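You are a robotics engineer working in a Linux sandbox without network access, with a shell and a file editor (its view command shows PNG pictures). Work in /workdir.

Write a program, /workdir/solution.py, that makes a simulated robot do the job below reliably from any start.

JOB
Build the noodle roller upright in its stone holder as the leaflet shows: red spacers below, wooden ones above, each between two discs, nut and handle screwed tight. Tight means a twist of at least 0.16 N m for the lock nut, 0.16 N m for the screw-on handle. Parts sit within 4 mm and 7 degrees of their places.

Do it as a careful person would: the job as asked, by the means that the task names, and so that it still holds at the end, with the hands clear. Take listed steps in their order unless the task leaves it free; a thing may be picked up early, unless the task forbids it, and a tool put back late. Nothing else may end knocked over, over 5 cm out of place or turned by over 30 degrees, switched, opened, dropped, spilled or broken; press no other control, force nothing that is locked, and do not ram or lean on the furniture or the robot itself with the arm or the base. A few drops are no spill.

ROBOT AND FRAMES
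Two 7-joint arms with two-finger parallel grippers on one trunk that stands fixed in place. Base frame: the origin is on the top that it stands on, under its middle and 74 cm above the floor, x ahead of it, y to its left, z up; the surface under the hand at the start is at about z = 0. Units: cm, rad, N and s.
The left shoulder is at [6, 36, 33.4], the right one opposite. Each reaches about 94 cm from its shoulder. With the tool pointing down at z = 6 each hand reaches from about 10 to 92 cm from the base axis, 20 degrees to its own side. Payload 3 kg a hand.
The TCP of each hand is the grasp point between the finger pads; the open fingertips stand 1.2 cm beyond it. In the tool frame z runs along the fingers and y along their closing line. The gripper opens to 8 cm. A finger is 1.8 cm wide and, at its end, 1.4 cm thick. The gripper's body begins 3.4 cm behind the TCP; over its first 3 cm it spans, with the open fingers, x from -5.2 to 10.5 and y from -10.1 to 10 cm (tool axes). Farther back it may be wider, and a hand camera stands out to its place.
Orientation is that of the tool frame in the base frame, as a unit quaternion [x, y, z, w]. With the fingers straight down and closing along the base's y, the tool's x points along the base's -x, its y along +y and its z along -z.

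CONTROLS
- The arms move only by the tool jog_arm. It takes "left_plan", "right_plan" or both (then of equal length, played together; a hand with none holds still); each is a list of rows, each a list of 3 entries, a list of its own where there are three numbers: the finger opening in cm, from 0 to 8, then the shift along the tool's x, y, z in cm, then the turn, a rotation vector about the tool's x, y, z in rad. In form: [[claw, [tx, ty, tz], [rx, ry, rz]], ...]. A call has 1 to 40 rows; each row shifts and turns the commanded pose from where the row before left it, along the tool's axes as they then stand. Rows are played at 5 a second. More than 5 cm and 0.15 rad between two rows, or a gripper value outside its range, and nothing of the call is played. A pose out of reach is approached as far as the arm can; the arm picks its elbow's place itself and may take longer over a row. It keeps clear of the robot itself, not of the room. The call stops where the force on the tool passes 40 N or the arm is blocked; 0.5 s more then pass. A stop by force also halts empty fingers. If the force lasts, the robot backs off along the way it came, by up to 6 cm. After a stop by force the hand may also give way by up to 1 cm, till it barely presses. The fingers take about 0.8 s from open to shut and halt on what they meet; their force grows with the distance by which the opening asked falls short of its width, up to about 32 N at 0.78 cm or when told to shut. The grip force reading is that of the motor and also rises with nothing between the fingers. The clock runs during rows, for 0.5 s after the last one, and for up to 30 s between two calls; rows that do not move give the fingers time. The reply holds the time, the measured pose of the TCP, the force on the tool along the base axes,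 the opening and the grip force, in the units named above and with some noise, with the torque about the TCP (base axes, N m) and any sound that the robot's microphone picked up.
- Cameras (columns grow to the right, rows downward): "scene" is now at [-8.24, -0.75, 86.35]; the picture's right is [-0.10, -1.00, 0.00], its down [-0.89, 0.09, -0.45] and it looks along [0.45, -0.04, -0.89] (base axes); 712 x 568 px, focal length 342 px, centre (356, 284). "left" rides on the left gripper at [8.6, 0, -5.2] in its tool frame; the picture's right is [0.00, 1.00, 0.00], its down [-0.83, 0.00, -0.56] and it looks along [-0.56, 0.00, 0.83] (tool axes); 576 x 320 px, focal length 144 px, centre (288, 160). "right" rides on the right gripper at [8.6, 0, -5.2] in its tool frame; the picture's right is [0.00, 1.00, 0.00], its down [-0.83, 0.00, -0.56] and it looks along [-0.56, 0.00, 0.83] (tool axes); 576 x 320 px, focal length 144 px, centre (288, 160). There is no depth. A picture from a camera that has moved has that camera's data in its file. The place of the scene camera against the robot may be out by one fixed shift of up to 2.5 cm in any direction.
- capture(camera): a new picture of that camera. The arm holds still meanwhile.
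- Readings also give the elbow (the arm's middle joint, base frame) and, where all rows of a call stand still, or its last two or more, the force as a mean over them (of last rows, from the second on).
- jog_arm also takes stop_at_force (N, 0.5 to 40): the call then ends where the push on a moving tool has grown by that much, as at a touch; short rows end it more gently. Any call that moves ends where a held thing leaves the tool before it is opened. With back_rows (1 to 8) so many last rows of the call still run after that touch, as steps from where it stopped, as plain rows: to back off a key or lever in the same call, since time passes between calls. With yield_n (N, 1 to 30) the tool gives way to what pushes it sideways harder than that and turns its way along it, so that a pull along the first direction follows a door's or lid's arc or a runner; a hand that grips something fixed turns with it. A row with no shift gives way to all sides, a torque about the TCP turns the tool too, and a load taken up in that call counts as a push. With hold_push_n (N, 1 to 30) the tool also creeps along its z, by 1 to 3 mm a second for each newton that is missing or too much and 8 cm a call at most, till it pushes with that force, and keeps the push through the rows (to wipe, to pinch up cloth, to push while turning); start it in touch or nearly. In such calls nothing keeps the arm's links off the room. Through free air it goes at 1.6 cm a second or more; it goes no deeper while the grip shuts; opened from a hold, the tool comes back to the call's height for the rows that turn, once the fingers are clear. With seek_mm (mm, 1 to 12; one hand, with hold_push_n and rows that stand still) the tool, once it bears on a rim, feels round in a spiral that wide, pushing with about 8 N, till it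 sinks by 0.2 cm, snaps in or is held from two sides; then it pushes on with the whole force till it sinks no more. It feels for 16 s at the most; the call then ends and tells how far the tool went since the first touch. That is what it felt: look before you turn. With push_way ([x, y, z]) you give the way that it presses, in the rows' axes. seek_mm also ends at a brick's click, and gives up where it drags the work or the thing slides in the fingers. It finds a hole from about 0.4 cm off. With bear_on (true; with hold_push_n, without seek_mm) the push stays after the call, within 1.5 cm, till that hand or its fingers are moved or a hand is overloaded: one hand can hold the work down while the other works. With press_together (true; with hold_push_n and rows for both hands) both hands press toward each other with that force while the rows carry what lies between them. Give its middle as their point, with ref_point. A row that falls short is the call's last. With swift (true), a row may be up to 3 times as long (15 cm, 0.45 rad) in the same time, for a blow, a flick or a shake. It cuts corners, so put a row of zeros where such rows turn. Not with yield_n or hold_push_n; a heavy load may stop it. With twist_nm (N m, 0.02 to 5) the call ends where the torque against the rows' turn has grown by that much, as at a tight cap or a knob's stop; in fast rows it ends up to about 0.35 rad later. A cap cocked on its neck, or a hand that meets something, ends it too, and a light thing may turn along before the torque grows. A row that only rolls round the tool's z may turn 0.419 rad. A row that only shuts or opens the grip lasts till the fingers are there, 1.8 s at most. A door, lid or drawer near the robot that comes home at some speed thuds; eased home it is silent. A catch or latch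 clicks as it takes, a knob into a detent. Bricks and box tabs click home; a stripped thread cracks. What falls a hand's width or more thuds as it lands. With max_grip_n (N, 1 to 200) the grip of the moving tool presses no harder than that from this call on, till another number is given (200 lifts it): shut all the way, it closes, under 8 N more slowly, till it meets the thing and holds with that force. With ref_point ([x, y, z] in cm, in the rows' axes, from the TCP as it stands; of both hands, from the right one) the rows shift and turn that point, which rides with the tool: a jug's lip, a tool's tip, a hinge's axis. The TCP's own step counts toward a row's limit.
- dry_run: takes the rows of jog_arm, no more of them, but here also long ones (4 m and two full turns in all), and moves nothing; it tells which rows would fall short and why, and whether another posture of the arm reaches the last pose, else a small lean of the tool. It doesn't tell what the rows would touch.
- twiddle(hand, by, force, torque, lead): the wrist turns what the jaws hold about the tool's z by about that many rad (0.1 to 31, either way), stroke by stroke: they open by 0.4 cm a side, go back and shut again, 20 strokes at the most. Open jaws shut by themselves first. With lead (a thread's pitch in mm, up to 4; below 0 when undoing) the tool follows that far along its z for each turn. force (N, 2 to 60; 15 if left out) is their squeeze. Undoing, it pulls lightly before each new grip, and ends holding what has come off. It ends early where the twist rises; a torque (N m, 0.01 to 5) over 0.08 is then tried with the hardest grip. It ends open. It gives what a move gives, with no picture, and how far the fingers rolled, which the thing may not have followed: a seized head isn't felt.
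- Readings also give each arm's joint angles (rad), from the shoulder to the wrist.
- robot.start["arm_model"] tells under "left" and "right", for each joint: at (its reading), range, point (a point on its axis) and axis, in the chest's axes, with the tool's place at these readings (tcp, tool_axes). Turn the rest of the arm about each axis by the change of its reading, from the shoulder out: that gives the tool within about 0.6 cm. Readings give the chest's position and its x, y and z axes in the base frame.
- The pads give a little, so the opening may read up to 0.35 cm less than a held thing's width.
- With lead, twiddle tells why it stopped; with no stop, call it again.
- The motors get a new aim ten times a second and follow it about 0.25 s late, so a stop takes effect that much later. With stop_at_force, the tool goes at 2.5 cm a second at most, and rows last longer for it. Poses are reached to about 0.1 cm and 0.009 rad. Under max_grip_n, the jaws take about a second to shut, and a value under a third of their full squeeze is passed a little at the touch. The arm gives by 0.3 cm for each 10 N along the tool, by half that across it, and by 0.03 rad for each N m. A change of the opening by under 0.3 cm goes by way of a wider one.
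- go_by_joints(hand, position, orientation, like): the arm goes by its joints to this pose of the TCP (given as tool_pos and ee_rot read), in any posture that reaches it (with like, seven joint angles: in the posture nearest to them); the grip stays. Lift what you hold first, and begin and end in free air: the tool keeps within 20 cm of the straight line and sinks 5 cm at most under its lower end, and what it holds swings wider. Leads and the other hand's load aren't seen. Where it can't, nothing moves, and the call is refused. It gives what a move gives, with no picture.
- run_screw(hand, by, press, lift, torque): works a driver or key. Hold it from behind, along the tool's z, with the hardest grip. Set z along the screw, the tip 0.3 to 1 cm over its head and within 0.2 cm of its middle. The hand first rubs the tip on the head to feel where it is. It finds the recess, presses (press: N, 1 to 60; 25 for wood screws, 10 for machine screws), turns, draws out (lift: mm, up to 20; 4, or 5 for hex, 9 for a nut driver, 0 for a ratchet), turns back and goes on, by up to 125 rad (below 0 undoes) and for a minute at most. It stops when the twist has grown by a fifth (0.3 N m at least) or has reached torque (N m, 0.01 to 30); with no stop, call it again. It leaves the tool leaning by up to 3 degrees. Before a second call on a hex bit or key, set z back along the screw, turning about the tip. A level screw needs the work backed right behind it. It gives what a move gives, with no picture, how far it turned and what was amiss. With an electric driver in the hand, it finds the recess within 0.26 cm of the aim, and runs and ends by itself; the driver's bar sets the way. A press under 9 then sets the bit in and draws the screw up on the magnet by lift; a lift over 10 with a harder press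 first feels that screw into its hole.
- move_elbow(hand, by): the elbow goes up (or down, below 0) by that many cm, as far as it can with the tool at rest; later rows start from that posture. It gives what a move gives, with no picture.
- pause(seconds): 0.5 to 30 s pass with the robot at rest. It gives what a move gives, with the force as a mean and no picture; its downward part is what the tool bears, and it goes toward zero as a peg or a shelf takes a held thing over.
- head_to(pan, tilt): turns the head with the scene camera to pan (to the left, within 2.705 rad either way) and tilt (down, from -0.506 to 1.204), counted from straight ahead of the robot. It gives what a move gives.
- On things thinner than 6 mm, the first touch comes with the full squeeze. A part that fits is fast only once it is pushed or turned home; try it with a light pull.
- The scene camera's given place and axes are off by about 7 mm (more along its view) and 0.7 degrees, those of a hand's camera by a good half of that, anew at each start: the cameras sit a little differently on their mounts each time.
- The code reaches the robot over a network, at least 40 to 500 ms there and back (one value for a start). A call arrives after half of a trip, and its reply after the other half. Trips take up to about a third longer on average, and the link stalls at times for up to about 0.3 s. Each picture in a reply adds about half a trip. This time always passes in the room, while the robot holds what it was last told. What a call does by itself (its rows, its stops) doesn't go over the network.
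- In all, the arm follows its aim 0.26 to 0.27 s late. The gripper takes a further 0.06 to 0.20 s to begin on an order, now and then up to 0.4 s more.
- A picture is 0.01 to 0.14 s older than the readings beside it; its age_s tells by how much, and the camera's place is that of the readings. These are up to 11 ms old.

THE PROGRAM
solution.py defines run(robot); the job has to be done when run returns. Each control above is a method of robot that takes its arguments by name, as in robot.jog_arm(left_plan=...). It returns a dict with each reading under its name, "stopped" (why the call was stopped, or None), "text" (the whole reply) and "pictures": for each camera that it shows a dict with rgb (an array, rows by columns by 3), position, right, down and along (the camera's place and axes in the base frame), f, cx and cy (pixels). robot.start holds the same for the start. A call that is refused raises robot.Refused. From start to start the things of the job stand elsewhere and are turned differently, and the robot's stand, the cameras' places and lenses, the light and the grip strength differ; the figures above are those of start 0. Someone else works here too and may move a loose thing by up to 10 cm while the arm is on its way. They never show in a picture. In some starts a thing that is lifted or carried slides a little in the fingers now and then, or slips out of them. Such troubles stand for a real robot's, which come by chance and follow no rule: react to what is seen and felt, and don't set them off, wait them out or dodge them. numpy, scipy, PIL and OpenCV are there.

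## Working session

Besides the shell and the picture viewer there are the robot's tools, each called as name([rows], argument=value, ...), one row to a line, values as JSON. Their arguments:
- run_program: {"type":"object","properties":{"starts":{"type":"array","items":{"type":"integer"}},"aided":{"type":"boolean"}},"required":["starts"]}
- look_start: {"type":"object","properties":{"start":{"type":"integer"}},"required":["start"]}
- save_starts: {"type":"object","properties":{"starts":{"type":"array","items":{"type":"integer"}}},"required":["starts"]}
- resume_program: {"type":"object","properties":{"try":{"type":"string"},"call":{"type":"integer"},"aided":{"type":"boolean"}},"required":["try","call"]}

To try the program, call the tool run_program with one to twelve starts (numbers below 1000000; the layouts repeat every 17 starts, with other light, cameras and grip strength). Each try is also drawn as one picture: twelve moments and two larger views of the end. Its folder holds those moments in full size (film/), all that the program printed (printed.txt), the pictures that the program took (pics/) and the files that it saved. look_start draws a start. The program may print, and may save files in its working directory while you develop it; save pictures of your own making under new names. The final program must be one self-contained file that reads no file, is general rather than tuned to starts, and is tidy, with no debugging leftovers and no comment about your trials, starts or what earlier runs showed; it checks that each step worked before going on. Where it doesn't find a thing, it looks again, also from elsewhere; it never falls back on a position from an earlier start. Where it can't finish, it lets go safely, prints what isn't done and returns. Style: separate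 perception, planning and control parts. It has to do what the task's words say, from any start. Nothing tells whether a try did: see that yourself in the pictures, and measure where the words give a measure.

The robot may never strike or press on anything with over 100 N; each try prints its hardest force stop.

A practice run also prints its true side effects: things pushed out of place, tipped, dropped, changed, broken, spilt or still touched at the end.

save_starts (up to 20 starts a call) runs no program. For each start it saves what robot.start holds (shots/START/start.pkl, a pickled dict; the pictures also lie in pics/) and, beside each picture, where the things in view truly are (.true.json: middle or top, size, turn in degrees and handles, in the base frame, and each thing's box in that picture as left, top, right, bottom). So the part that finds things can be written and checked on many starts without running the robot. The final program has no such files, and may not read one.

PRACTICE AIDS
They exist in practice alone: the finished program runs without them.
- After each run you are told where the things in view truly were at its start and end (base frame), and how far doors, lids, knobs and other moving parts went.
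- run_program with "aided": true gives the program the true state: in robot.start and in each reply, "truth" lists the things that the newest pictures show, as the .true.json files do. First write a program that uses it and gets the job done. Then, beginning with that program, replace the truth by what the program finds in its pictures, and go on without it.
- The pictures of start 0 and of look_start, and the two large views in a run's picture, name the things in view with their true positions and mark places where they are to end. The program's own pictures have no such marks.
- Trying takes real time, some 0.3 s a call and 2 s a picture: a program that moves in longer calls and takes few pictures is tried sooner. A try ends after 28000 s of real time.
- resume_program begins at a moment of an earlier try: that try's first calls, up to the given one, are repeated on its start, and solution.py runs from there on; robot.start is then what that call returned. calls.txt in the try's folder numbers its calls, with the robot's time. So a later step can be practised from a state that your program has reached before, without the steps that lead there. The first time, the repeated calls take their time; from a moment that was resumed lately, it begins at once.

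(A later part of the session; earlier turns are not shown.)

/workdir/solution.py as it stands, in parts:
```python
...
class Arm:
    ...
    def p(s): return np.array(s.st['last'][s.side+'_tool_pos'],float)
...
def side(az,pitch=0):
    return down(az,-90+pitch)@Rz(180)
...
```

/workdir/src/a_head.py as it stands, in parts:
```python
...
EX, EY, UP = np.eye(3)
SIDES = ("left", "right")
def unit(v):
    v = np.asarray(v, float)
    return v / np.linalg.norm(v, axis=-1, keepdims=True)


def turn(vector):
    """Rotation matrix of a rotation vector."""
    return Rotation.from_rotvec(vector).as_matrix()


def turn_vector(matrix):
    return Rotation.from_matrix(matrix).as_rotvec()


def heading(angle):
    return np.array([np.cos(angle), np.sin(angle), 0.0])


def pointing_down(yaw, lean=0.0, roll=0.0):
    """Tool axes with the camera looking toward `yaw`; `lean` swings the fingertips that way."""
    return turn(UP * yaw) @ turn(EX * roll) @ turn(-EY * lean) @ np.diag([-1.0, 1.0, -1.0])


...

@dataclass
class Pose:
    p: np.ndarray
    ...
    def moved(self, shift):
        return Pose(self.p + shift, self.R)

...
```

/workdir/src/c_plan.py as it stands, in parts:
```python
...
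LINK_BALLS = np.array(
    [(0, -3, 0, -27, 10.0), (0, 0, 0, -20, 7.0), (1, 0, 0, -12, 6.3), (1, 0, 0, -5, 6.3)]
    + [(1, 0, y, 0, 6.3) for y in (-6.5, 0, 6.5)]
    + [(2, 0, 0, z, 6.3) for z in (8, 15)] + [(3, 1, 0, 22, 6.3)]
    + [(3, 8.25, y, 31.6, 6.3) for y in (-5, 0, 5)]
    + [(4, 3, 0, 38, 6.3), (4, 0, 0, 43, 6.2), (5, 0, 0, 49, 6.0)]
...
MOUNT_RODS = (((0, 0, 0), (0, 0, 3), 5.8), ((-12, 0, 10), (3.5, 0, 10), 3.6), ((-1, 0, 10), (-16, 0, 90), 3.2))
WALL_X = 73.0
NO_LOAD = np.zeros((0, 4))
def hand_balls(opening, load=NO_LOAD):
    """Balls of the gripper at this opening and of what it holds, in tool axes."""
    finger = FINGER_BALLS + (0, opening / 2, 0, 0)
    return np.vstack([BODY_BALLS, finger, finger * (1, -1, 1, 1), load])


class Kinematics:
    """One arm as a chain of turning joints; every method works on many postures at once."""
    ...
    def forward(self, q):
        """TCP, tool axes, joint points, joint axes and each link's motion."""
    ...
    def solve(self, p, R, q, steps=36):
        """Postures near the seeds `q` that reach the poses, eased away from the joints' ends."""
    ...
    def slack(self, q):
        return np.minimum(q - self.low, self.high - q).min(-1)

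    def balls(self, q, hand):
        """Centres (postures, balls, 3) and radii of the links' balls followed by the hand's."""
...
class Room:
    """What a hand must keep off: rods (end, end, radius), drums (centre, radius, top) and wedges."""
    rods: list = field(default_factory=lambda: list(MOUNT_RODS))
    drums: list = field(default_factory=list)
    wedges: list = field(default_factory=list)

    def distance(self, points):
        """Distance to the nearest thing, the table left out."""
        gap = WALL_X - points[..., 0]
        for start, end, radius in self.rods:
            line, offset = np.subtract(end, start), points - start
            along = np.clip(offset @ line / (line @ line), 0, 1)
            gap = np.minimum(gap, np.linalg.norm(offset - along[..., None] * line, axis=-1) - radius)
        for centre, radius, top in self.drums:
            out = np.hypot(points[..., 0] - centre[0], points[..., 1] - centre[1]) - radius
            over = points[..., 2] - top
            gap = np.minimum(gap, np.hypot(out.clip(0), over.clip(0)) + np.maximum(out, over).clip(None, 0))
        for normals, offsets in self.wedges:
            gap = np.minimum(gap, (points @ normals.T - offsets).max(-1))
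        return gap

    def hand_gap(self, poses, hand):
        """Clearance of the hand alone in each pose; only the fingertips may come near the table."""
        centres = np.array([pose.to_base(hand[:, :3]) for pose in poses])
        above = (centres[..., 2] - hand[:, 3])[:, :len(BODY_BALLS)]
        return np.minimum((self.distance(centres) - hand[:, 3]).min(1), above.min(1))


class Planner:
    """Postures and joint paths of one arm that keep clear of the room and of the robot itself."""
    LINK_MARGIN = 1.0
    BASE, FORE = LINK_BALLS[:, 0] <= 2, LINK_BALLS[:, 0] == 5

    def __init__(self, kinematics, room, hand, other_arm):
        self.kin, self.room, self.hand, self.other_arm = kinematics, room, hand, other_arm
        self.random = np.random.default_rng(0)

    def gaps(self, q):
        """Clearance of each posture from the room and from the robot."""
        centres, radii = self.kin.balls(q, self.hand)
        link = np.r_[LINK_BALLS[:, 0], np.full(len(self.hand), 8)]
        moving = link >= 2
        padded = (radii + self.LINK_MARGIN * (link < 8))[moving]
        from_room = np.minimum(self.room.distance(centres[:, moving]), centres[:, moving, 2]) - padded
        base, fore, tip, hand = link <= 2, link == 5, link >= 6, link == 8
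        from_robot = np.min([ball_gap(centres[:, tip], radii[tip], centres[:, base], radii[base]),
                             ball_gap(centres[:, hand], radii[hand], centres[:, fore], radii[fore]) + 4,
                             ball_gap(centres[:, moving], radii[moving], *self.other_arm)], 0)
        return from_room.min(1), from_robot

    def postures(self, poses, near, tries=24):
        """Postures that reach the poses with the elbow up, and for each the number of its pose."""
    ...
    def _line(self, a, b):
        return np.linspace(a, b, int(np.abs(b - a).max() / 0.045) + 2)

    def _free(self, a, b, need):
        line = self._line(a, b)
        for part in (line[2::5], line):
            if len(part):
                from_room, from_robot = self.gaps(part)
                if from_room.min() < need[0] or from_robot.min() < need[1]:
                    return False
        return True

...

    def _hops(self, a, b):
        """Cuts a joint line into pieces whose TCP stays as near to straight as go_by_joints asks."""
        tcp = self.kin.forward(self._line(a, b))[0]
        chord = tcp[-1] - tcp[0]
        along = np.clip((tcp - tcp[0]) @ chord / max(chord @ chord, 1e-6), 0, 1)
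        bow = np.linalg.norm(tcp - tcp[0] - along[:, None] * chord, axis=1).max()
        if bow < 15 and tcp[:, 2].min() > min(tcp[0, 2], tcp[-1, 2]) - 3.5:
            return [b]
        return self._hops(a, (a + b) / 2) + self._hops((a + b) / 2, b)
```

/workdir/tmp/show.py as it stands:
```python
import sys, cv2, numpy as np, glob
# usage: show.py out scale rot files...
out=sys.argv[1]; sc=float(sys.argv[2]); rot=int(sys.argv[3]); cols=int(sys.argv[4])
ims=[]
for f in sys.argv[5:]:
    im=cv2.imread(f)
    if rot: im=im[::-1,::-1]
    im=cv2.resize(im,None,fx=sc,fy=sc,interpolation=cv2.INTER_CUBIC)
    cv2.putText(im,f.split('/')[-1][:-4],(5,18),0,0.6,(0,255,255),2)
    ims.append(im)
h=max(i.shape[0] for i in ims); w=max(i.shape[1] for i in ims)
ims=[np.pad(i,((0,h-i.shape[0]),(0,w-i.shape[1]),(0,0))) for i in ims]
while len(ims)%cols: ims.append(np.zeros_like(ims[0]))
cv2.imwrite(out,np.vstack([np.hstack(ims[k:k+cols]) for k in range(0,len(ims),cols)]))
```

```bash
cd /workdir; cat > src/x_exp.py <<'E'
import pickle,time
np.set_printoptions(suppress=True,linewidth=200,precision=2)
class Rig:
    def __init__(s,robot):
        s.robot=robot; s.now=robot.start
        st=robot.start if 'arm_model' in robot.start else pickle.load(open('/workdir/shots/0/start.pkl','rb'))
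        s.h={k:H(s,k,Kinematics(st,k)) for k in SIDES}; s.room=Room()
    def cap(s,c,names=()):
        r=s.robot.capture(camera=c)
        for t in r.get('truth',[]):
            if any(n in t['name'] for n in names) and np.hypot(t['centre'][0]-36.5,t['centre'][1]+8.5)<4 or t['centre'][2]>5 and names: print('    ',t['name'],t['centre'],t['yaw'],t['tilt'],{k:v for k,v in t.items() if k not in('name','centre','yaw','tilt','size','foot_top_z')} or '')
        return r
class H:
    def __init__(s,rig,side,kin):
        s.rig,s.side,s.kin=rig,side,kin; s.claw=s.rd('grip_width').__round__(1); s.aim=s.pose; s.load=NO_LOAD; s.quiet=False
    def rd(s,k): return s.rig.now[s.side+'_'+k]
    @property
    def pose(s): return Pose(np.array(s.rd('tool_pos')),Rotation.from_quat(s.rd('ee_rot')).as_matrix())
    @property
    def q(s): return np.array(s.rd('joint angles'))
    def planner(s):
        o=s.rig.h['left' if s.side=='right' else 'right']
        c,r=o.kin.balls(o.q[None],hand_balls(o.claw))
        return Planner(s.kin,s.rig.room,hand_balls(s.claw,s.load),(c[0],r))
    def rep(s,w,r,show=True):
        s.rig.now=r
        extra=[l[:200] for l in r['text'].split('\n') if not l.startswith(('t:','left_','right_','chest','head','left joints','right joints'))]
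        if show or extra: print(f"{r['t']} {s.side[0]} {w} p{s.pose.p} e{s.pose.p-s.aim.p} F{s.rd('wrist_force')} T{s.rd('wrist_torque')} w{s.rd('grip_width')} g{s.rd('grasp_force')}",extra or '')
        if r['stopped']: s.aim=s.pose
        return r
    def line(s,goal,step=4.5,hold=1,show=False,**kw):
        r=turn_vector(s.aim.R.T@goal.R); d=goal.p-s.aim.p
        n=int(max(1,np.ceil(np.linalg.norm(d)/step),np.ceil(np.linalg.norm(r)/.14)))
        rows=[[s.claw,((s.aim.R@turn(r*i/n)).T@d/n).tolist(),(r/n).tolist()] for i in range(n)]+[[s.claw,[0,0,0],[0,0,0]]]*hold
        s.aim=goal
        return s.rep('line',s.rig.robot.jog_arm(**{s.side+'_plan':rows},**kw),show)
    def by(s,d,**kw): return s.line(s.aim.moved(np.array(d,float)),**kw)
    def grip(s,c,n=1,show=True,**kw):
        s.claw=c
        return s.rep('grip',s.rig.robot.jog_arm(**{s.side+'_plan':[[c,[0,0,0],[0,0,0]]]*n},**kw),show)
    def travel(s,poses,then=None,cost=None):
        P=s.planner(); t=time.time()
        q,i=P.postures(poses,s.q,16 if len(poses)>6 else 40)
        g1,g2=P.gaps(q); sl=s.kin.slack(q)
        if then is not None:
            q2,ok=s.kin.solve(np.array([poses[k].p+then for k in i]),np.array([poses[k].R for k in i]),q,12)
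            g2=np.minimum(g2,P.gaps(q2)[1]); sl=np.minimum(sl,s.kin.slack(q2))*ok
        sc=np.minimum(g1,4)/4+np.minimum(g2,7)/4+np.minimum(sl,.4)*4-0.12*np.linalg.norm(q-s.q,axis=1)-(0 if cost is None else np.array(cost)[i])
        for b in np.argsort(-sc)[:6]:
            path=P.path(s.q,q[b])
            if path is None: print('nopath'); continue
            try:
                for w in path:
                    ps=s.kin.pose(w) if w is not path[-1] else poses[i[b]]
                    r=s.rig.robot.go_by_joints(hand=s.side,position=ps.p.tolist(),orientation=Rotation.from_matrix(ps.R).as_quat().tolist(),like=w.tolist())
                    s.aim=ps; s.rep('joints',r,False)
                print(f"{r['t']} {s.side[0]} travel hops {len(path)} g{g1[b]:.1f} {g2[b]:.1f} sl{sl[b]:.2f} dq{np.abs(s.q-q[b]).max():.2f} e{s.pose.p-s.aim.p} q{s.q}")
                return i[b]
            except s.rig.robot.Refused as e: print('refused',e,g2[b])
        raise RuntimeError('no travel')
def wedge(foot,yaw,w=42,d=19.3,h=26.5):
    f=heading(yaw); r=np.cross(UP,f); n1=unit(-f*h+UP*d/2); n2=unit(f*h+UP*d/2); foot=np.array([*foot,0])
    N=np.array([n1,n2,r,-r,UP]); return N,np.array([n1@foot,n2@(foot+f*d),r@foot+w/2,-r@foot+w/2,h])
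SP=np.array([36.5,-8.5,0])
def room0():
    R=Room(); R.wedges.append(wedge((50.5,-12.5),np.radians(8))); R.drums+=[(SP,5.6,5),(SP,2.7,27.5),((43.8,26.9),1.4,8)]; return R
def thread(rig,h,xy,z,opening,offset=(0,0),rel=True):
    poses=[Pose(np.array([*xy,z+5]),pointing_down(y)) for y in np.arange(0,6.28,np.pi/8)]
    gap=rig.room.hand_gap([p.moved(-5*UP) for p in poses],hand_balls(opening))
    h.travel(poses,then=-5*UP,cost=-np.minimum(gap,1.5)*2); rig.cap(h.side)
    h.claw=opening; h.by([0,0,-2.5]); h.by([0,0,-2.5],hold=2); p0=h.pose; h.grip(0,2); rig.cap(h.side)
    h.by([0,0,5]); h.load=np.array([[0,0,.5,1.5]])
    return p0
def over(rig,h,z):
    h.travel([Pose(SP+[0,0,z],pointing_down(y)) for y in np.arange(0,6.28,np.pi/6)],then=-6*UP)
E
cat src/a_head.py src/c_plan.py src/x_exp.py > solution.py; cat >> solution.py <<'E'
def run(robot):
    print('arm_model' in robot.start)
    rig=Rig(robot); L,R=rig.h['left'],rig.h['right']; rig.room=room0()
    L.by([0,4,6]); L.grip(8)
    L.travel([Pose(np.array([35,28,25.]),pointing_down(0))])
    for d in ([0,0,0],[0,0,0],[.05,0,0],[.05,0,0],[.05,0,0],[.1,0,0],[-.25,0,0],[0,3,0],[0,0,0],[0,0,-4],[0,0,0]): L.by(d,show=True)
    thread(rig,R,(34.2,-26.3),2.7,6.8); over(rig,R,32); rig.cap('right',['disc','spindle'])
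    R.by([0,0,-2.5],show=True); rig.cap('right',['disc'])
    R.by([0,0,-3.5],step=.4,show=True,stop_at_force=4); rig.cap('right',['disc','spindle'])
    R.grip(6.5,3); R.load=NO_LOAD; rig.cap('right',['disc','spindle']); R.by([0,0,7]); rig.cap('right',['disc','spindle'])
    R.travel([Pose(np.array([38,-36,25.]),pointing_down(0))])
    thread(rig,L,(32.3,6.1),1.45,5); over(rig,L,32); rig.cap('left',['spacer','spindle'])
    L.by([0,0,-2.5],show=True); rig.cap('left',['spacer'])
    for off in (.15,.25,.35):
        L.by([off,0,0]); a=L.aim
        L.by([0,0,-3.],step=.4,show=True,stop_at_force=4); rig.cap('left',['spacer','spindle'])
        L.line(a); L.by([-off,0,0])
    L.by([0,0,-3.5],step=.4,show=True,stop_at_force=4)
    L.grip(4.5,3); L.load=NO_LOAD; L.by([0,0,7]); rig.cap('left',['disc','spacer','spindle']); rig.cap('scene')
E
```

```text
(no output)
```

resume_program(try="004_start0", call=26, aided=true)

```text
start 0: the program crashed; ended at 82 s after 30 calls; force stops 0; side effects: nr disc4 is still touched; picture: runs/005_start0/film.png
truly, at the start (base frame, cm): roller spindle middle [20.4, 18.0, 1.0], turned 147.0 degrees; fluted disc middle [27.0, -20.9, 2.2], turned -100.0 degrees; short spacer middle [32.3, 6.1, 0.6], turned 79.0 degrees; fluted disc middle [25.7, -29.0, 2.2], turned -100.0 degrees; short spacer middle [32.7, 18.7, 0.6], turned -86.0 degrees; fluted disc middle [24.3, -37.1, 2.2], turned -100.0 degrees; short spacer middle [42.6, 7.5, 0.6], turned -32.0 degrees; fluted disc middle [22.9, -45.2, 2.2], turned -100.0 degrees; long spacer middle [32.7, 12.5, 1.3], turned 170.0 degrees; fluted disc middle [34.2, -26.3, 2.2], turned -100.0 degrees; long spacer middle [26.7, 0.9, 1.3], turned -89.0 degrees;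 fluted disc middle [32.8, -34.4, 2.2], turned -100.0 degrees; long spacer middle [47.7, 20.0, 1.3], turned -71.0 degrees; fluted disc middle [31.5, -42.5, 2.2], turned -100.0 degrees; lock nut middle [38.0, 26.3, 0.6], turned -79.0 degrees; screw-on handle middle [43.8, 26.9, 4.0], turned -82.0 degrees
truly, at the end (base frame, cm): roller spindle middle [36.5, -8.5, 14.2], turned -101.0 degrees; fluted disc middle [27.0, -20.9, 2.2], turned -100.0 degrees; short spacer middle [32.3, 6.1, 0.6], turned 79.0 degrees; fluted disc middle [25.7, -29.0, 2.2], turned -100.0 degrees; short spacer middle [32.7, 18.7, 0.6], turned -86.0 degrees; fluted disc middle [24.3, -37.1, 2.2], turned -100.0 degrees; short spacer middle [42.6, 7.5, 0.6], turned -32.0 degrees; fluted disc middle [22.9, -45.2, 2.2], turned -100.0 degrees; long spacer middle [32.7, 12.5, 1.3], turned 170.0 degrees; fluted disc middle [54.4, -25.7, 22.9], turned -134.0 degrees; long spacer middle [26.7, 0.9, 1.3], turned -89.0 degrees; fluted disc middle [32.8, -34.4, 2.2], turned -100.0 degrees; long spacer middle [47.7, 20.0, 1.3], turned -71.0 degrees; fluted disc middle [31.5, -42.5, 2.2], turned -100.0 degrees; lock nut middle [38.0, 26.3, 0.6], turned -79.0 degrees; screw-on handle middle [43.8, 26.9, 4.0], turned -82.0 degrees
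 24.98] e[-0.04 -0.02 -0.02] F[-0.2, 0.8, 0.5] T[-0.03, 0.0, 0.01] w8.03 g0.0 
51.7 l line p[34.96 27.98 24.98] e[-0.04 -0.02 -0.02] F[0.6, -0.4, 0.3] T[0.01, 0.0, 0.01] w8.03 g0.2 
53.0 l line p[35.08 27.97 24.97] e[ 0.03 -0.03 -0.03] F[-0.2, -0.1, 0.0] T[0.01, 0.02, -0.01] w8.03 g0.2 
54.2 l line p[35.08 27.97 24.97] e[-0.02 -0.03 -0.03] F[-0.5, -0.6, 0.4] T[0.02, 0.02, 0.01] w8.03 g0.1 
55.5 l line p[35.18 28.09 24.97] e[ 0.03  0.09 -0.03] F[0.0, 0.4, -0.2] T[0.0, -0.03, -0.03] w8.03 g0.1 
56.8 l line p[35.17 28.09 24.97] e[-0.08  0.09 -0.03] F[0.1, -0.4, 0.4] T[-0.01, -0.03, 0.0] w8.03 g0.0 
58.0 l line p[34.96 27.98 24.97] e[-0.04 -0.02 -0.03] F[0.7, 0.0, -0.1] T[0.02, 0.03, -0.02] w8.03 g0.1 
59.3 l line p[34.95 31.14 25.01] e[-0.05  0.14  0.01] F[0.4, -0.9, 0.5] T[0.0, -0.01, -0.02] w8.03 g0.0 
60.6 l line p[34.95 31.12 25.02] e[-0.05  0.12  0.02] F[0.6, 0.5, -0.3] T[-0.01, -0.02, 0.02] w8.03 g0.1 
62.0 l line p[34.87 31.12 21.08] e[-0.13  0.12  0.08] F[0.7, -0.5, -0.4] T[0.0, -0.02, 0.0] w8.03 g0.0 
63.2 l line p[34.87 31.13 21.08] e[-0.13  0.13  0.08] F[-0.1, 0.7, 0.5] T[0.06, -0.03, 0.02] w8.03 g0.1 
70.8 r travel hops 2 g4.9 9.5 sl0.18 dq0.02 e[-0.01  0.02  0.02] q[ 0.83  0.33 -0.62  2.52 -2.63 -0.39 -3.4 ]
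75.7 r grip p[ 34.15 -26.23   2.92] e[-0.05  0.07  0.22] F[-0.2, -0.3, 0.5] T[-0.04, 0.0, 0.02] w5.04 g31.9 
refused it found no way there; nothing moved 10.515202166599519
refused it found no way there; nothing moved 10.227454734284937
refused it found no way there; nothing moved 10.138881406277715
refused it found no way there; nothing moved 8.930415468791214
refused it found no way there; nothing moved 8.732118509834812
refused it found no way there; nothing moved 8.728996236687045
Traceback (most recent call last):
  File "solution.py", line 371, in run
    thread(rig,R,(34.2,-26.3),2.7,6.8); over(rig,R,32); rig.cap('right',['disc','spindle'])
                                        ~~~~^^^^^^^^^^
  File "solution.py", line 364, in over
    h.travel([Pose(SP+[0,0,z],pointing_down(y)) for y in np.arange(0,6.28,np.pi/6)],then=-6*UP)
    ~~~~~~~~^^^^^^^^^^^^^^^^^^^^^^^^^^^^^^^^^^^^^^^^^^^^^^^^^^^^^^^^^^^^^^^^^^^^^^^^^^^^^^^^^^^
  File "solution.py", line 349, in travel
    raise RuntimeError('no travel')
RuntimeError: no travel
```

```bash
cd /workdir; head -5 runs/005_start0/printed.txt | cut -c1-200; tail -14 runs/005_start0/calls.txt; ls runs/005_start0/film; python3 tmp/show.py tmp/a.png 1 0 2 runs/005_start0/film/11* $(ls runs/005_start0/pics/*t.png | tail -1)
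```

```text
True
44.5 l grip p[36.76  1.87 22.16] e[ 0.13  0.08 -0.13] F[-0.5, -0.1, -0.1] T[-0.02, 0.01, -0.01] w8.03 g0.0 
49.1 l travel hops 2 g5.3 7.4 sl0.15 dq0.03 e[-0.06  0.   -0.01] q[-0.47 -0.93  0.8   2.89  0.7   1.12 -0.27]
50.4 l line p[34.96 27.98 24.98] e[-0.04 -0.02 -0.02] F[-0.2, 0.8, 0.5] T[-0.03, 0.0, 0.01] w8.03 g0.0 
51.7 l line p[34.96 27.98 24.98] e[-0.04 -0.02 -0.02] F[0.6, -0.4, 0.3] T[0.01, 0.0, 0.01] w8.03 g0.2 
37 58.0 s jog_arm
38 59.3 s jog_arm
39 60.6 s jog_arm
40 62.0 s jog_arm
41 63.2 s jog_arm
42 69.3 s go_by_joints
43 70.8 s go_by_joints
44 71.1 s capture
45 72.6 s jog_arm
46 74.1 s jog_arm
47 75.7 s jog_arm
48 76.1 s capture
49 77.7 s jog_arm
50 79.8 s go_by_joints
00_0s.png
01_8s.png
02_20s.png
03_29s.png
04_35s.png
05_40s.png
06_53s.png
07_58s.png
08_63s.png
09_69s.png
10_81s.png
11_82s.png
```

View /workdir/tmp/a.png

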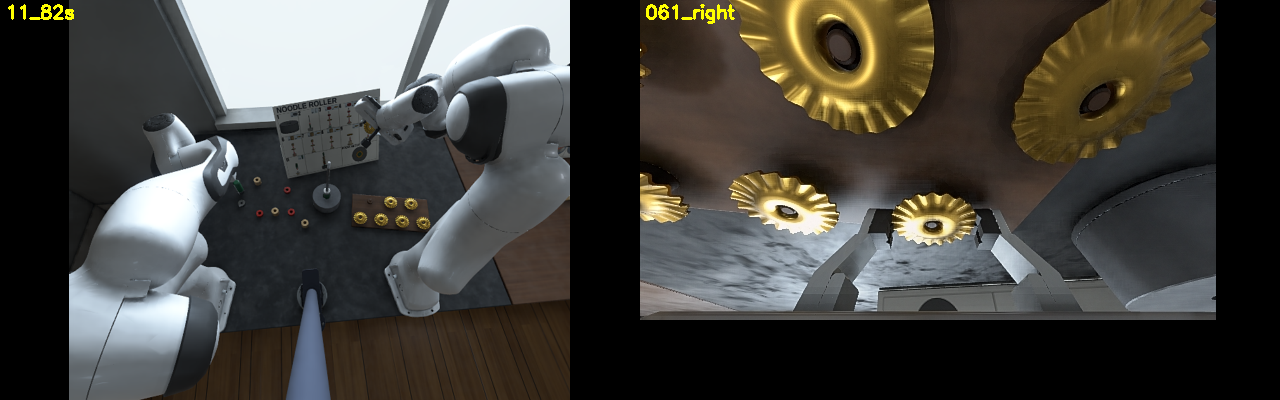

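```bash
cd /workdir; cat src/a_head.py src/c_plan.py src/x_exp.py > solution.py; cat >> solution.py <<'E'
def gj(h,p,R,near=None,like=None):
    P=h.planner(); ps=Pose(np.array(p,float),R)
    if like is None:
        q,i=P.postures([ps],h.q,60)
        sc=np.minimum(h.kin.slack(q),.4)*4-0.2*np.linalg.norm(q-(h.q if near is None else near),axis=1); like=q[np.argmax(sc)]
    g=P.gaps(P._line(h.q,like)); t=time.time(); t0=h.rig.now['t']
    try:
        r=h.rig.robot.go_by_joints(hand=h.side,position=ps.p.tolist(),orientation=Rotation.from_matrix(ps.R).as_quat().tolist(),like=list(like))
        dq=np.abs(like-h.q).max(); h.aim=ps; h.rep('joints',r,False); print('ok',p,like,f'line gaps {g[0].min():.1f} {g[1].min():.1f} dq {dq:.2f} dt {r["t"]-t0:.1f} real {time.time()-t:.1f}',np.abs(h.q-like).max().round(2)); return True
    except h.rig.robot.Refused as e: print('refused',p,like,f'line gaps {g[0].min():.1f} {g[1].min():.1f} end {g[0][-1]:.1f} real {time.time()-t:.1f}')
def run(robot):
    rig=Rig(robot); L,R=rig.h['left'],rig.h['right']; rig.room=room0(); R.claw=0; R.load=np.array([[0,0,.5,1.5]])
    home=np.array([0.23,-0.5,0.133,2.5,0.038,1.061,0.34])
    print(R.q)
    gj(R,SP+[0,0,32],pointing_down(0),home)
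    gj(R,SP+[0,0,38],pointing_down(0),home)
    gj(R,[38,-25,36],pointing_down(0),home)
    for z in (38,34,32,30.5,29.5): gj(R,SP+[0,0,z],pointing_down(0),home)
    gj(R,SP+[0,0,36],pointing_down(0),home)
    gj(R,SP+[0,-15,31],pointing_down(0),home)
    gj(R,SP+[0,0,31],pointing_down(0),home)
    gj(R,SP+[0,-15,31],pointing_down(0),home)
    R.by([0,0,0])
E
```

```text
(no output)
```

resume_program(try="005_start0", call=49, aided=true)

```text
start 0: the program ran to its end; ended at 84 s after 13 calls; force stops 0; side effects: nr disc4 is still touched; picture: runs/006_start0/film.png
truly, at the start (base frame, cm): roller spindle middle [20.4, 18.0, 1.0], turned 147.0 degrees; fluted disc middle [27.0, -20.9, 2.2], turned -100.0 degrees; short spacer middle [32.3, 6.1, 0.6], turned 79.0 degrees; fluted disc middle [25.7, -29.0, 2.2], turned -100.0 degrees; short spacer middle [32.7, 18.7, 0.6], turned -86.0 degrees; fluted disc middle [24.3, -37.1, 2.2], turned -100.0 degrees; short spacer middle [42.6, 7.5, 0.6], turned -32.0 degrees; fluted disc middle [22.9, -45.2, 2.2], turned -100.0 degrees; long spacer middle [32.7, 12.5, 1.3], turned 170.0 degrees; fluted disc middle [34.2, -26.3, 2.2], turned -100.0 degrees; long spacer middle [26.7, 0.9, 1.3], turned -89.0 degrees; fluted disc middle [32.8, -34.4, 2.2], turned -100.0 degrees; long spacer middle [47.7, 20.0, 1.3], turned -71.0 degrees; fluted disc middle [31.5, -42.5, 2.2], turned -100.0 degrees; lock nut middle [38.0, 26.3, 0.6], turned -79.0 degrees; screw-on handle middle [43.8, 26.9, 4.0], turned -82.0 degrees
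truly, at the end (base frame, cm): roller spindle middle [36.5, -8.5, 14.2], turned -101.0 degrees; fluted disc middle [27.0, -20.9, 2.2], turned -100.0 degrees; short spacer middle [32.3, 6.1, 0.6], turned 79.0 degrees; fluted disc middle [25.7, -29.0, 2.2], turned -100.0 degrees; short spacer middle [32.7, 18.7, 0.6], turned -86.0 degrees; fluted disc middle [24.3, -37.1, 2.2], turned -100.0 degrees; short spacer middle [42.6, 7.5, 0.6], turned -32.0 degrees; fluted disc middle [22.9, -45.2, 2.2], turned -100.0 degrees; long spacer middle [32.7, 12.5, 1.3], turned 170.0 degrees; fluted disc middle [34.2, -26.4, 7.0], turned -100.0 degrees; long spacer middle [26.7, 0.9, 1.3], turned -89.0 degrees; fluted disc middle [32.8, -34.4, 2.2], turned -100.0 degrees; long spacer middle [47.7, 20.0, 1.3], turned -71.0 degrees; fluted disc middle [31.5, -42.5, 2.2], turned -100.0 degrees; lock nut middle [38.0, 26.3, 0.6], turned -79.0 degrees; screw-on handle middle [43.8, 26.9, 4.0], turned -82.0 degrees
[ 0.81  0.33 -0.61  2.52 -2.63 -0.39 -3.39]
refused [36.5 -8.5 32. ] [ 0.35 -0.43  0.36  2.52  0.17  1.03  0.59] line gaps -5.2 8.2 end 2.5 real 0.8
refused [36.5 -8.5 38. ] [ 0.36 -0.48  0.33  2.41  0.16  1.2   0.59] line gaps -4.6 8.2 end 8.5 real 0.7
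refused [38, -25, 36] [ 0.24 -0.69  0.08  2.63  0.06  1.2   0.28] line gaps -2.5 8.2 end 12.8 real 0.7
refused [36.5 -8.5 38. ] [ 0.36 -0.48  0.33  2.41  0.16  1.2   0.59] line gaps -4.6 8.2 end 8.5 real 0.9
refused [36.5 -8.5 34. ] [ 0.35 -0.45  0.35  2.48  0.17  1.09  0.59] line gaps -5.3 8.2 end 4.5 real 0.8
refused [36.5 -8.5 32. ] [ 0.35 -0.43  0.36  2.52  0.17  1.03  0.59] line gaps -5.2 8.2 end 2.5 real 0.9
refused [36.5 -8.5 30.5] [ 0.35 -0.41  0.37  2.54  0.17  0.99  0.6 ] line gaps -4.9 8.2 end 1.0 real 0.9
refused [36.5 -8.5 29.5] [ 0.35 -0.4   0.37  2.56  0.17  0.96  0.6 ] line gaps -5.0 8.2 end 0.0 real 0.7
refused [36.5 -8.5 36. ] [ 0.36 -0.47  0.34  2.45  0.17  1.15  0.59] line gaps -4.8 8.2 end 6.5 real 1.5
refused [ 36.5 -23.5  31. ] [-0.8  -1.29  0.97  2.67  0.92  1.57 -0.42] line gaps -2.9 8.2 end -2.9 real 0.8
refused [36.5 -8.5 31. ] [ 0.35 -0.42  0.37  2.54  0.17  1.01  0.59] line gaps -4.9 8.2 end 1.5 real 0.8
refused [ 36.5 -23.5  31. ] [-0.8  -1.29  0.97  2.67  0.92  1.57 -0.42] line gaps -2.9 8.2 end -2.9 real 0.7
```

```bash
cd /workdir; sed -n '/^def gj/,/^def run/p' solution.py | head -n -1 >> src/x_exp.py; cat src/a_head.py src/c_plan.py src/x_exp.py > solution.py; cat >> solution.py <<'E'
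def run(robot):
    rig=Rig(robot); L,R=rig.h['left'],rig.h['right']; rig.room=room0(); R.claw=0; R.load=np.array([[0,0,.5,1.5]])
    home=np.array([0.23,-0.5,0.133,2.5,0.038,1.061,0.34])
    goal=np.array([ 0.24,-0.69,0.08,2.63,0.06,1.2,0.28])
    P=R.planner(); path=P.path(R.q,goal)
    for w in path:
        ps=R.kin.pose(w); 
        if not gj(R,ps.p,ps.R,like=w):
            for f in (.25,.5,.75,1):
                w2=R.q+(w-R.q)*(f if f==.25 else .25/(1.25-f)); ps=R.kin.pose(w2); gj(R,ps.p,ps.R,like=w2)
    for z in (38,34,32,30.5,29.5): gj(R,SP+[0,0,z],pointing_down(0),home)
    gj(R,SP+[0,0,36],pointing_down(0),home)
    gj(R,SP+[0,-15,31],pointing_down(0),home)
    gj(R,SP+[0,0,31],pointing_down(0),home)
    gj(R,SP+[0,-15,31],pointing_down(0),home)
    gj(R,SP+[0,-15,26],pointing_down(0),home)
    gj(R,SP+[-4,15,26],pointing_down(0),home)
    R.by([0,0,0])
E
cat > tmp/last.sh <<'E'
ls -d /workdir/runs/* | tail -1
E
```

```text
(no output)
```

resume_program(try="005_start0", call=49, aided=true)

```text
start 0: the program ran to its end; ended at 112 s after 18 calls; force stops 0; side effects: nr disc4 is still touched; picture: runs/007_start0/film.png
truly, at the start (base frame, cm): roller spindle middle [20.4, 18.0, 1.0], turned 147.0 degrees; fluted disc middle [27.0, -20.9, 2.2], turned -100.0 degrees; short spacer middle [32.3, 6.1, 0.6], turned 79.0 degrees; fluted disc middle [25.7, -29.0, 2.2], turned -100.0 degrees; short spacer middle [32.7, 18.7, 0.6], turned -86.0 degrees; fluted disc middle [24.3, -37.1, 2.2], turned -100.0 degrees; short spacer middle [42.6, 7.5, 0.6], turned -32.0 degrees; fluted disc middle [22.9, -45.2, 2.2], turned -100.0 degrees; long spacer middle [32.7, 12.5, 1.3], turned 170.0 degrees; fluted disc middle [34.2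, -26.3, 2.2], turned -100.0 degrees; long spacer middle [26.7, 0.9, 1.3], turned -89.0 degrees; fluted disc middle [32.8, -34.4, 2.2], turned -100.0 degrees; long spacer middle [47.7, 20.0, 1.3], turned -71.0 degrees; fluted disc middle [31.5, -42.5, 2.2], turned -100.0 degrees; lock nut middle [38.0, 26.3, 0.6], turned -79.0 degrees; screw-on handle middle [43.8, 26.9, 4.0], turned -82.0 degrees
truly, at the end (base frame, cm): roller spindle middle [36.5, -8.5, 14.2], turned -101.0 degrees; fluted disc middle [27.0, -20.9, 2.2], turned -100.0 degrees; short spacer middle [32.3, 6.1, 0.6], turned 79.0 degrees; fluted disc middle [25.7, -29.0, 2.2], turned -100.0 degrees; short spacer middle [32.7, 18.7, 0.6], turned -86.0 degrees; fluted disc middle [24.3, -37.1, 2.2], turned -100.0 degrees; short spacer middle [42.6, 7.5, 0.6], turned -32.0 degrees; fluted disc middle [22.9, -45.2, 2.2], turned -100.0 degrees; long spacer middle [32.7, 12.5, 1.3], turned 170.0 degrees; fluted disc middle [32.6, 6.5, 25.3], turned -101.0 degrees; long spacer middle [26.7, 0.9, 1.3], turned -89.0 degrees; fluted disc middle [32.8, -34.4, 2.2], turned -100.0 degrees; long spacer middle [47.7, 20.0, 1.3], turned -71.0 degrees; fluted disc middle [31.5, -42.5, 2.2], turned -100.0 degrees; lock nut middle [38.0, 26.3, 0.6], turned -79.0 degrees; screw-on handle middle [43.8, 26.9, 4.0], turned -82.0 degrees
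refused [ 58.18 -37.8   27.97] [ 0.52 -0.16 -0.58  2.51 -1.71  0.38 -2.79] line gaps 3.1 9.2 end 3.1 real 0.8
ok [ 42.25 -24.72  10.6 ] [ 0.74  0.21 -0.6   2.51 -2.4  -0.2  -3.24] line gaps 4.2 9.6 dq 0.23 dt 1.9 real 1.9 0.02
ok [ 49.89 -26.3   15.78] [ 0.65  0.08 -0.58  2.51 -2.18 -0.   -3.08] line gaps 5.1 10.2 dq 0.23 dt 1.4 real 2.2 0.04
ok [ 55.6  -30.93  21.92] [ 0.61 -0.04 -0.6   2.51 -1.95  0.19 -2.93] line gaps 3.2 9.7 dq 0.24 dt 1.4 real 2.2 0.05
ok [ 58.18 -37.8   27.97] [ 0.52 -0.16 -0.58  2.51 -1.71  0.38 -2.79] line gaps 3.1 9.2 dq 0.25 dt 1.4 real 3.2 0.03
ok [ 38.03 -24.88  36.1 ] [ 0.24 -0.69  0.08  2.63  0.06  1.2   0.28] line gaps 3.1 8.2 dq 3.07 dt 6.4 real 10.3 0.0
ok [36.5 -8.5 38. ] [ 0.36 -0.48  0.33  2.41  0.16  1.2   0.59] line gaps 8.4 8.6 dq 0.32 dt 1.7 real 3.0 0.01
ok [36.5 -8.5 34. ] [ 0.35 -0.45  0.35  2.48  0.17  1.09  0.59] line gaps 4.5 8.6 dq 0.11 dt 1.2 real 1.6 0.01
ok [36.5 -8.5 32. ] [ 0.35 -0.43  0.36  2.52  0.17  1.03  0.59] line gaps 2.5 8.5 dq 0.06 dt 1.2 real 1.7 0.01
ok [36.5 -8.5 30.5] [ 0.35 -0.41  0.37  2.54  0.17  0.99  0.6 ] line gaps 1.0 8.5 dq 0.05 dt 1.2 real 1.6 0.01
ok [36.5 -8.5 29.5] [ 0.35 -0.4   0.37  2.56  0.17  0.96  0.6 ] line gaps 0.0 8.5 dq 0.03 dt 1.1 real 2.1 0.01
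ok [36.5 -8.5 36. ] [ 0.36 -0.47  0.34  2.45  0.17  1.15  0.59] line gaps 0.0 8.5 dq 0.18 dt 1.3 real 1.9 0.01
ok [ 36.5 -23.5  31. ] [-0.8  -1.29  0.97  2.67  0.92  1.57 -0.42] line gaps -2.9 8.5 dq 1.15 dt 2.9 real 4.3 0.07
ok [36.5 -8.5 31. ] [ 0.35 -0.42  0.37  2.54  0.17  1.01  0.59] line gaps -1.5 8.6 dq 1.10 dt 2.9 real 5.3 0.01
ok [ 36.5 -23.5  31. ] [-0.8  -1.29  0.97  2.67  0.92  1.57 -0.42] line gaps -2.9 8.6 dq 1.15 dt 2.9 real 4.5 0.07
ok [ 36.5 -23.5  26. ] [-0.79 -1.29  1.1   2.74  1.03  1.49 -0.43] line gaps -2.8 8.9 dq 0.16 dt 1.3 real 2.7 0.08
ok [32.5  6.5 26. ] [ 0.48 -0.06  0.53  2.33  0.04  0.86  0.99] line gaps -1.5 1.4 dq 1.39 dt 3.1 real 4.6 0.04
```

```bash
cd /workdir; python3 - <<'E'
import re
s=open('src/c_plan.py').read()
a=s.index('    def _free(self'); b=s.index('    def _hops(self')
s=s[:a]+'''    def _spare(self, q, ends, berth):
        """Clearance beyond what a path needs: `berth` in the open, less near its two ends."""
        from_room, from_robot = self.gaps(q)
        away = np.linalg.norm(self.kin.forward(q)[0][:, None] - ends[0], axis=-1)
        need = np.minimum(berth, (ends[1] - 0.3 + 0.3 * (away - 3).clip(0)).min(1))
        return np.minimum(from_room - need, from_robot - min(2.5, ends[2].min() - 0.4))

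    def _free(self, a, b, ends, berth):
        line = self._line(a, b)
        return all(self._spare(part, ends, berth).min() >= 0 for part in (line[2::5], line) if len(part))

    def _vias(self, a, b, ends, berth, count=110):
        """Clear postures scattered round the way from a to b, the shortest detours first."""
        share = self.random.choice([0.0, 0.25, 0.5, 0.75, 1.0], count)[:, None]
        seeds = a + share * (b - a) + self.random.normal(0, 0.12, (count, 7))
        p, R = self.kin.forward(seeds)[:2]
        lifted, _ = self.kin.solve(p + self.random.normal((0, 0, 10), (6, 6, 8), (count, 3)), R, seeds, 8)
        scattered = np.clip(seeds + self.random.normal(0, 0.4, (count, 7)), self.kin.low + 0.1, self.kin.high - 0.1)
        vias = np.vstack([lifted, scattered])
        vias = vias[(self._spare(vias, ends, berth) > 0.5) & (self.kin.slack(vias) > 0.08)]
        return vias[np.argsort(np.linalg.norm(vias - a, axis=1) + np.linalg.norm(vias - b, axis=1))]

    def path(self, a, b, berth):
        """Postures after `a`, ending with `b`, joined by clear straight lines; None if none is found."""
        ends = (self.kin.forward(np.array([a, b]))[0], *self.gaps(np.array([a, b])))
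        if self._free(a, b, ends, berth):
            return self._hops(a, b)
        from_a, to_b = [], []
        for via in self._vias(a, b, ends, berth)[:70]:
            first, second = self._free(a, via, ends, berth), self._free(via, b, ends, berth)
            if first and second:
                return self._hops(a, via) + self._hops(via, b)
            pairs = [(via, other) for other in to_b[:4] if first] + [(other, via) for other in from_a[:4] if second]
            for one, two in pairs:
                if self._free(one, two, ends, berth):
                    return self._hops(a, one) + self._hops(one, two) + self._hops(two, b)
            from_a += [via] * first
            to_b += [via] * second
        return None

'''+s[b:]
s=s.replace('''    BASE, FORE = LINK_BALLS[:, 0] <= 2, LINK_BALLS[:, 0] == 5\n''','')
# the mount belongs to the robot
s=s.replace('''        from_room = np.minimum(self.room.distance(centres[:, moving]), centres[:, moving, 2]) - padded
''','''        from_room = np.minimum(self.room.distance(centres[:, moving]), centres[:, moving, 2]) - padded
        from_mount = (rod_distance(centres[:, moving], MOUNT_RODS) - radii[moving]).min(1) + 1.5
''').replace("*self.other_arm)], 0)","*self.other_arm), from_mount], 0)")
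s=s.replace('''@dataclass
class Room:''','''def rod_distance(points, rods):
    """Distance from points to the nearest of some rods, each given as (end, end, radius)."""
    gap = np.full(points.shape[:-1], np.inf)
    for start, end, radius in rods:
        line, offset = np.subtract(end, start), points - start
        along = np.clip(offset @ line / (line @ line), 0, 1)
        gap = np.minimum(gap, np.linalg.norm(offset - along[..., None] * line, axis=-1) - radius)
    return gap


@dataclass
class Room:''')
a=s.index('        gap = WALL_X'); b=s.index('        for centre, radius, top')
s=s[:a]+'        gap = np.minimum(WALL_X - points[..., 0], rod_distance(points, self.rods))\n'+s[b:]
s=s.replace("rods: list = field(default_factory=lambda: list(MOUNT_RODS))","rods: list = field(default_factory=list)")
s=s.replace("return np.minimum((self.distance(centres) - hand[:, 3]).min(1), above.min(1))","gap = np.minimum(self.distance(centres), rod_distance(centres, MOUNT_RODS)) - hand[:, 3]\n        return np.minimum(gap.min(1), above.min(1))")
open('src/c_plan.py','w').write(s)
s=open('src/x_exp.py').read()
a=s.index("            path=P.path(s.q,q[b])"); b=s.index("        raise RuntimeError('no travel')")
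s=s[:a]+'''            t=time.process_time()
            path=P.path(s.q,q[b],5) or P.path(s.q,q[b],2.5)
            t=time.process_time()-t
            if path is None: print('nopath'); continue
            if all(s.hop(w,s.kin.pose(w) if w is not path[-1] else poses[i[b]]) for w in path):
                print(f"{s.rig.now['t']} {s.side[0]} travel hops {len(path)} plan {t:.1f} g{g1[b]:.1f} {g2[b]:.1f} sl{sl[b]:.2f} dq{np.abs(s.q-q[b]).max():.2f} q{s.q}")
                return i[b]
'''+s[b:]
s=s.replace("    def travel(s","""    def hop(s,w,ps):
        try:
            r=s.rig.robot.go_by_joints(hand=s.side,position=ps.p.tolist(),orientation=Rotation.from_matrix(ps.R).as_quat().tolist(),like=w.tolist())
            s.aim=ps; s.rep('joints',r,False); return True
        except s.rig.robot.Refused as e:
            print('refused',s.pose.p,ps.p)
            if np.abs(w-s.q).max()<.2: return False
            m=(w+s.q)/2
            return s.hop(m,s.kin.pose(m)) and s.hop(w,ps)
    def travel(s""")
open('src/x_exp.py','w').write(s)
E
cat src/a_head.py src/c_plan.py src/x_exp.py > solution.py; cat >> solution.py <<'E'
def run(robot):
    rig=Rig(robot); L,R=rig.h['left'],rig.h['right']; rig.room=room0(); R.claw=0
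    print(R.pose.p,R.q)
    rig.cap('right',['disc','spindle'])
    R.by([0,0,-2.5],show=True); rig.cap('right',['disc'])
    for off in (.15,.25):
        R.by([0,off,0]); a=R.aim
        R.by([0,0,-3.],step=.4,show=True,stop_at_force=4); rig.cap('right',['disc','spindle'])
        R.line(a); R.by([0,-off,0])
    R.by([0,0,-3.5],step=.4,show=True,stop_at_force=4); rig.cap('right',['disc','spindle'])
    R.grip(6.5,3); R.load=NO_LOAD; rig.cap('right',['disc','spindle']); R.by([0,0,7]); rig.cap('right',['disc','spindle'])
    R.travel([Pose(np.array([40,-36,25.]),pointing_down(0))])
    thread(rig,L,(32.3,6.1),1.45,5); over(rig,L,32); rig.cap('left',['spacer','spindle'])
    L.by([0,0,-2.5],show=True); rig.cap('left',['spacer'])
    for off in (.15,.25,.35):
        L.by([off,0,0]); a=L.aim
        L.by([0,0,-3.],step=.4,show=True,stop_at_force=4); rig.cap('left',['spacer','spindle'])
        L.line(a); L.by([-off,0,0])
    L.by([0,0,-3.5],step=.4,show=True,stop_at_force=4)
    L.grip(4.5,3); L.load=NO_LOAD; L.by([0,0,7]); rig.cap('left',['disc','spacer','spindle']); rig.cap('scene')
E
tail -n +48 runs/007_start0/calls.txt | head -12
```

```text
48 76.1 s capture
49 77.7 s jog_arm
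50 79.6 s go_by_joints
51 81.0 s go_by_joints
52 82.4 s go_by_joints
53 83.8 s go_by_joints
54 90.2 s go_by_joints
55 91.9 s go_by_joints
56 93.1 s go_by_joints
57 94.3 s go_by_joints
58 95.5 s go_by_joints
59 96.6 s go_by_joints
```

resume_program(try="007_start0", call=57, aided=true)

```text
start 0: the program ran to its end; ended at 170 s after 54 calls; force stops 0; side effects: none; picture: runs/008_start0/film.png
truly, at the start (base frame, cm): roller spindle middle [20.4, 18.0, 1.0], turned 147.0 degrees; fluted disc middle [27.0, -20.9, 2.2], turned -100.0 degrees; short spacer middle [32.3, 6.1, 0.6], turned 79.0 degrees; fluted disc middle [25.7, -29.0, 2.2], turned -100.0 degrees; short spacer middle [32.7, 18.7, 0.6], turned -86.0 degrees; fluted disc middle [24.3, -37.1, 2.2], turned -100.0 degrees; short spacer middle [42.6, 7.5, 0.6], turned -32.0 degrees; fluted disc middle [22.9, -45.2, 2.2], turned -100.0 degrees; long spacer middle [32.7, 12.5, 1.3], turned 170.0 degrees; fluted disc middle [34.2, -26.3, 2.2], turned -100.0 degrees; long spacer middle [26.7, 0.9, 1.3], turned -89.0 degrees; fluted disc middle [32.8, -34.4, 2.2], turned -100.0 degrees; long spacer middle [47.7, 20.0, 1.3], turned -71.0 degrees; fluted disc middle [31.5, -42.5, 2.2], turned -100.0 degrees; lock nut middle [38.0, 26.3, 0.6], turned -79.0 degrees; screw-on handle middle [43.8, 26.9, 4.0], turned -82.0 degrees
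truly, at the end (base frame, cm): roller spindle middle [36.5, -8.5, 14.2], turned -101.0 degrees; fluted disc middle [27.0, -20.9, 2.2], turned -100.0 degrees; short spacer middle [36.5, -8.4, 10.2], turned 78.0 degrees; fluted disc middle [25.7, -29.0, 2.2], turned -100.0 degrees; short spacer middle [32.7, 18.7, 0.6], turned -86.0 degrees; fluted disc middle [24.3, -37.1, 2.2], turned -100.0 degrees; short spacer middle [42.6, 7.5, 0.6], turned -32.0 degrees; fluted disc middle [22.9, -45.2, 2.2], turned -100.0 degrees; long spacer middle [32.7, 12.5, 1.3], turned 170.0 degrees; fluted disc middle [36.5, -8.4, 9.3], turned -100.0 degrees; long spacer middle [26.7, 0.9, 1.3], turned -89.0 degrees; fluted disc middle [32.8, -34.4, 2.2], turned -100.0 degrees; long spacer middle [47.7, 20.0, 1.3], turned -71.0 degrees; fluted disc middle [31.5, -42.5, 2.2], turned -100.0 degrees; lock nut middle [38.0, 26.3, 0.6], turned -79.0 degrees; screw-on handle middle [43.8, 26.9, 4.0], turned -82.0 degrees
6.1 ] e[ 0.08 -0.08  0.11] F[-0.3, 0.1, -0.1] T[-0.02, 0.02, 0.02] w6.5 g0.1 ['heard: thud']
     roller spindle [36.5, -8.5, 14.2] -101.0 0 
     fluted disc [36.5, -8.4, 9.3] -100.0 0 
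     roller spindle [36.5, -8.5, 14.2] -101.0 0 
     fluted disc [36.5, -8.4, 9.3] -100.0 0 
122.6 r travel hops 1 plan 0.0 g14.9 8.5 sl0.27 dq0.04 q[ 0.94 -0.88 -0.96  2.77 -0.78  1.12  0.6 ]
127.0 l travel hops 2 plan 0.0 g4.8 7.7 sl0.40 dq0.03 q[-1.09 -0.46  2.14  2.63  1.01  0.45 -0.26]
131.9 l grip p[32.22  6.05  1.47] e[-0.08 -0.05  0.02] F[0.2, 0.4, -0.5] T[0.03, 0.0, 0.0] w2.66 g32.0 
141.0 l travel hops 3 plan 0.3 g2.5 8.4 sl0.86 dq0.03 q[-0.45 -0.08  1.4   2.12  0.09  1.04  0.38]
     roller spindle [36.5, -8.5, 14.2] -101.0 0 
     short spacer [36.6, -8.5, 31.2] 72.0 0 
     fluted disc [36.5, -8.4, 9.3] -100.0 0 
142.8 l line p[36.36 -8.61 29.49] e[-0.14 -0.11 -0.01] F[-0.5, 0.4, 0.0] T[0.0, -0.01, -0.01] w2.66 g31.8 
     roller spindle [36.5, -8.5, 14.2] -101.0 0 
     short spacer [36.4, -8.6, 28.7] 72.0 0 
     fluted disc [36.5, -8.4, 9.3] -100.0 0 
147.3 l line p[36.52 -8.56 26.49] e[-0.13 -0.06 -0.01] F[0.1, 0.3, -0.1] T[0.02, 0.03, -0.03] w2.66 g32.5 
     roller spindle [36.5, -8.5, 14.2] -101.0 0 
     short spacer [36.6, -8.6, 25.6] 72.0 0 
     fluted disc [36.5, -8.4, 9.3] -100.0 0 
153.2 l line p[36.73 -8.39 28.8 ] e[-0.02  0.11  2.3 ] F[-0.1, 0.3, -1.1] T[0.01, -0.02, -0.01] w2.66 g31.6 ["stopped in row 4 (left hand): the force on the tool changed by as much as was asked; the commanded pose now lies on the row's line, as far along as the tool got"]
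     roller spindle [36.5, -8.5, 14.2] -101.0 0 
     short spacer [36.8, -8.4, 28.0] 72.0 0 
     fluted disc [36.5, -8.4, 9.3] -100.0 0 
159.2 l line p[36.89 -8.64 28.84] e[ 0.04 -0.14  2.34] F[-0.7, -0.4, 0.2] T[0.03, 0.02, 0.02] w2.66 g32.3 ["stopped in row 4 (left hand): the force on the tool changed by as much as was asked; the commanded pose now lies on the row's line, as far along as the tool got"]
     roller spindle [36.5, -8.4, 14.2] -101.0 0 
     short spacer [36.9, -8.7, 28.0] 72.0 1 
     fluted disc [36.5, -8.4, 9.3] -100.0 0 
165.1 l line p[36.45 -8.44 25.96] e[-0.05  0.06 -0.04] F[-0.6, 1.4, -0.4] T[0.01, -0.02, 0.0] w2.66 g31.8 
166.8 l grip p[36.46 -8.44 25.97] e[-0.04  0.06 -0.03] F[-0.8, 0.0, 0.2] T[0.0, 0.0, 0.04] w4.43 g0.1 ['heard: thud']
     roller spindle [36.5, -8.5, 14.2] -101.0 0 
     short spacer [36.5, -8.4, 10.2] 78.0 0 
     fluted disc [36.5, -8.4, 9.3] -100.0 0
```

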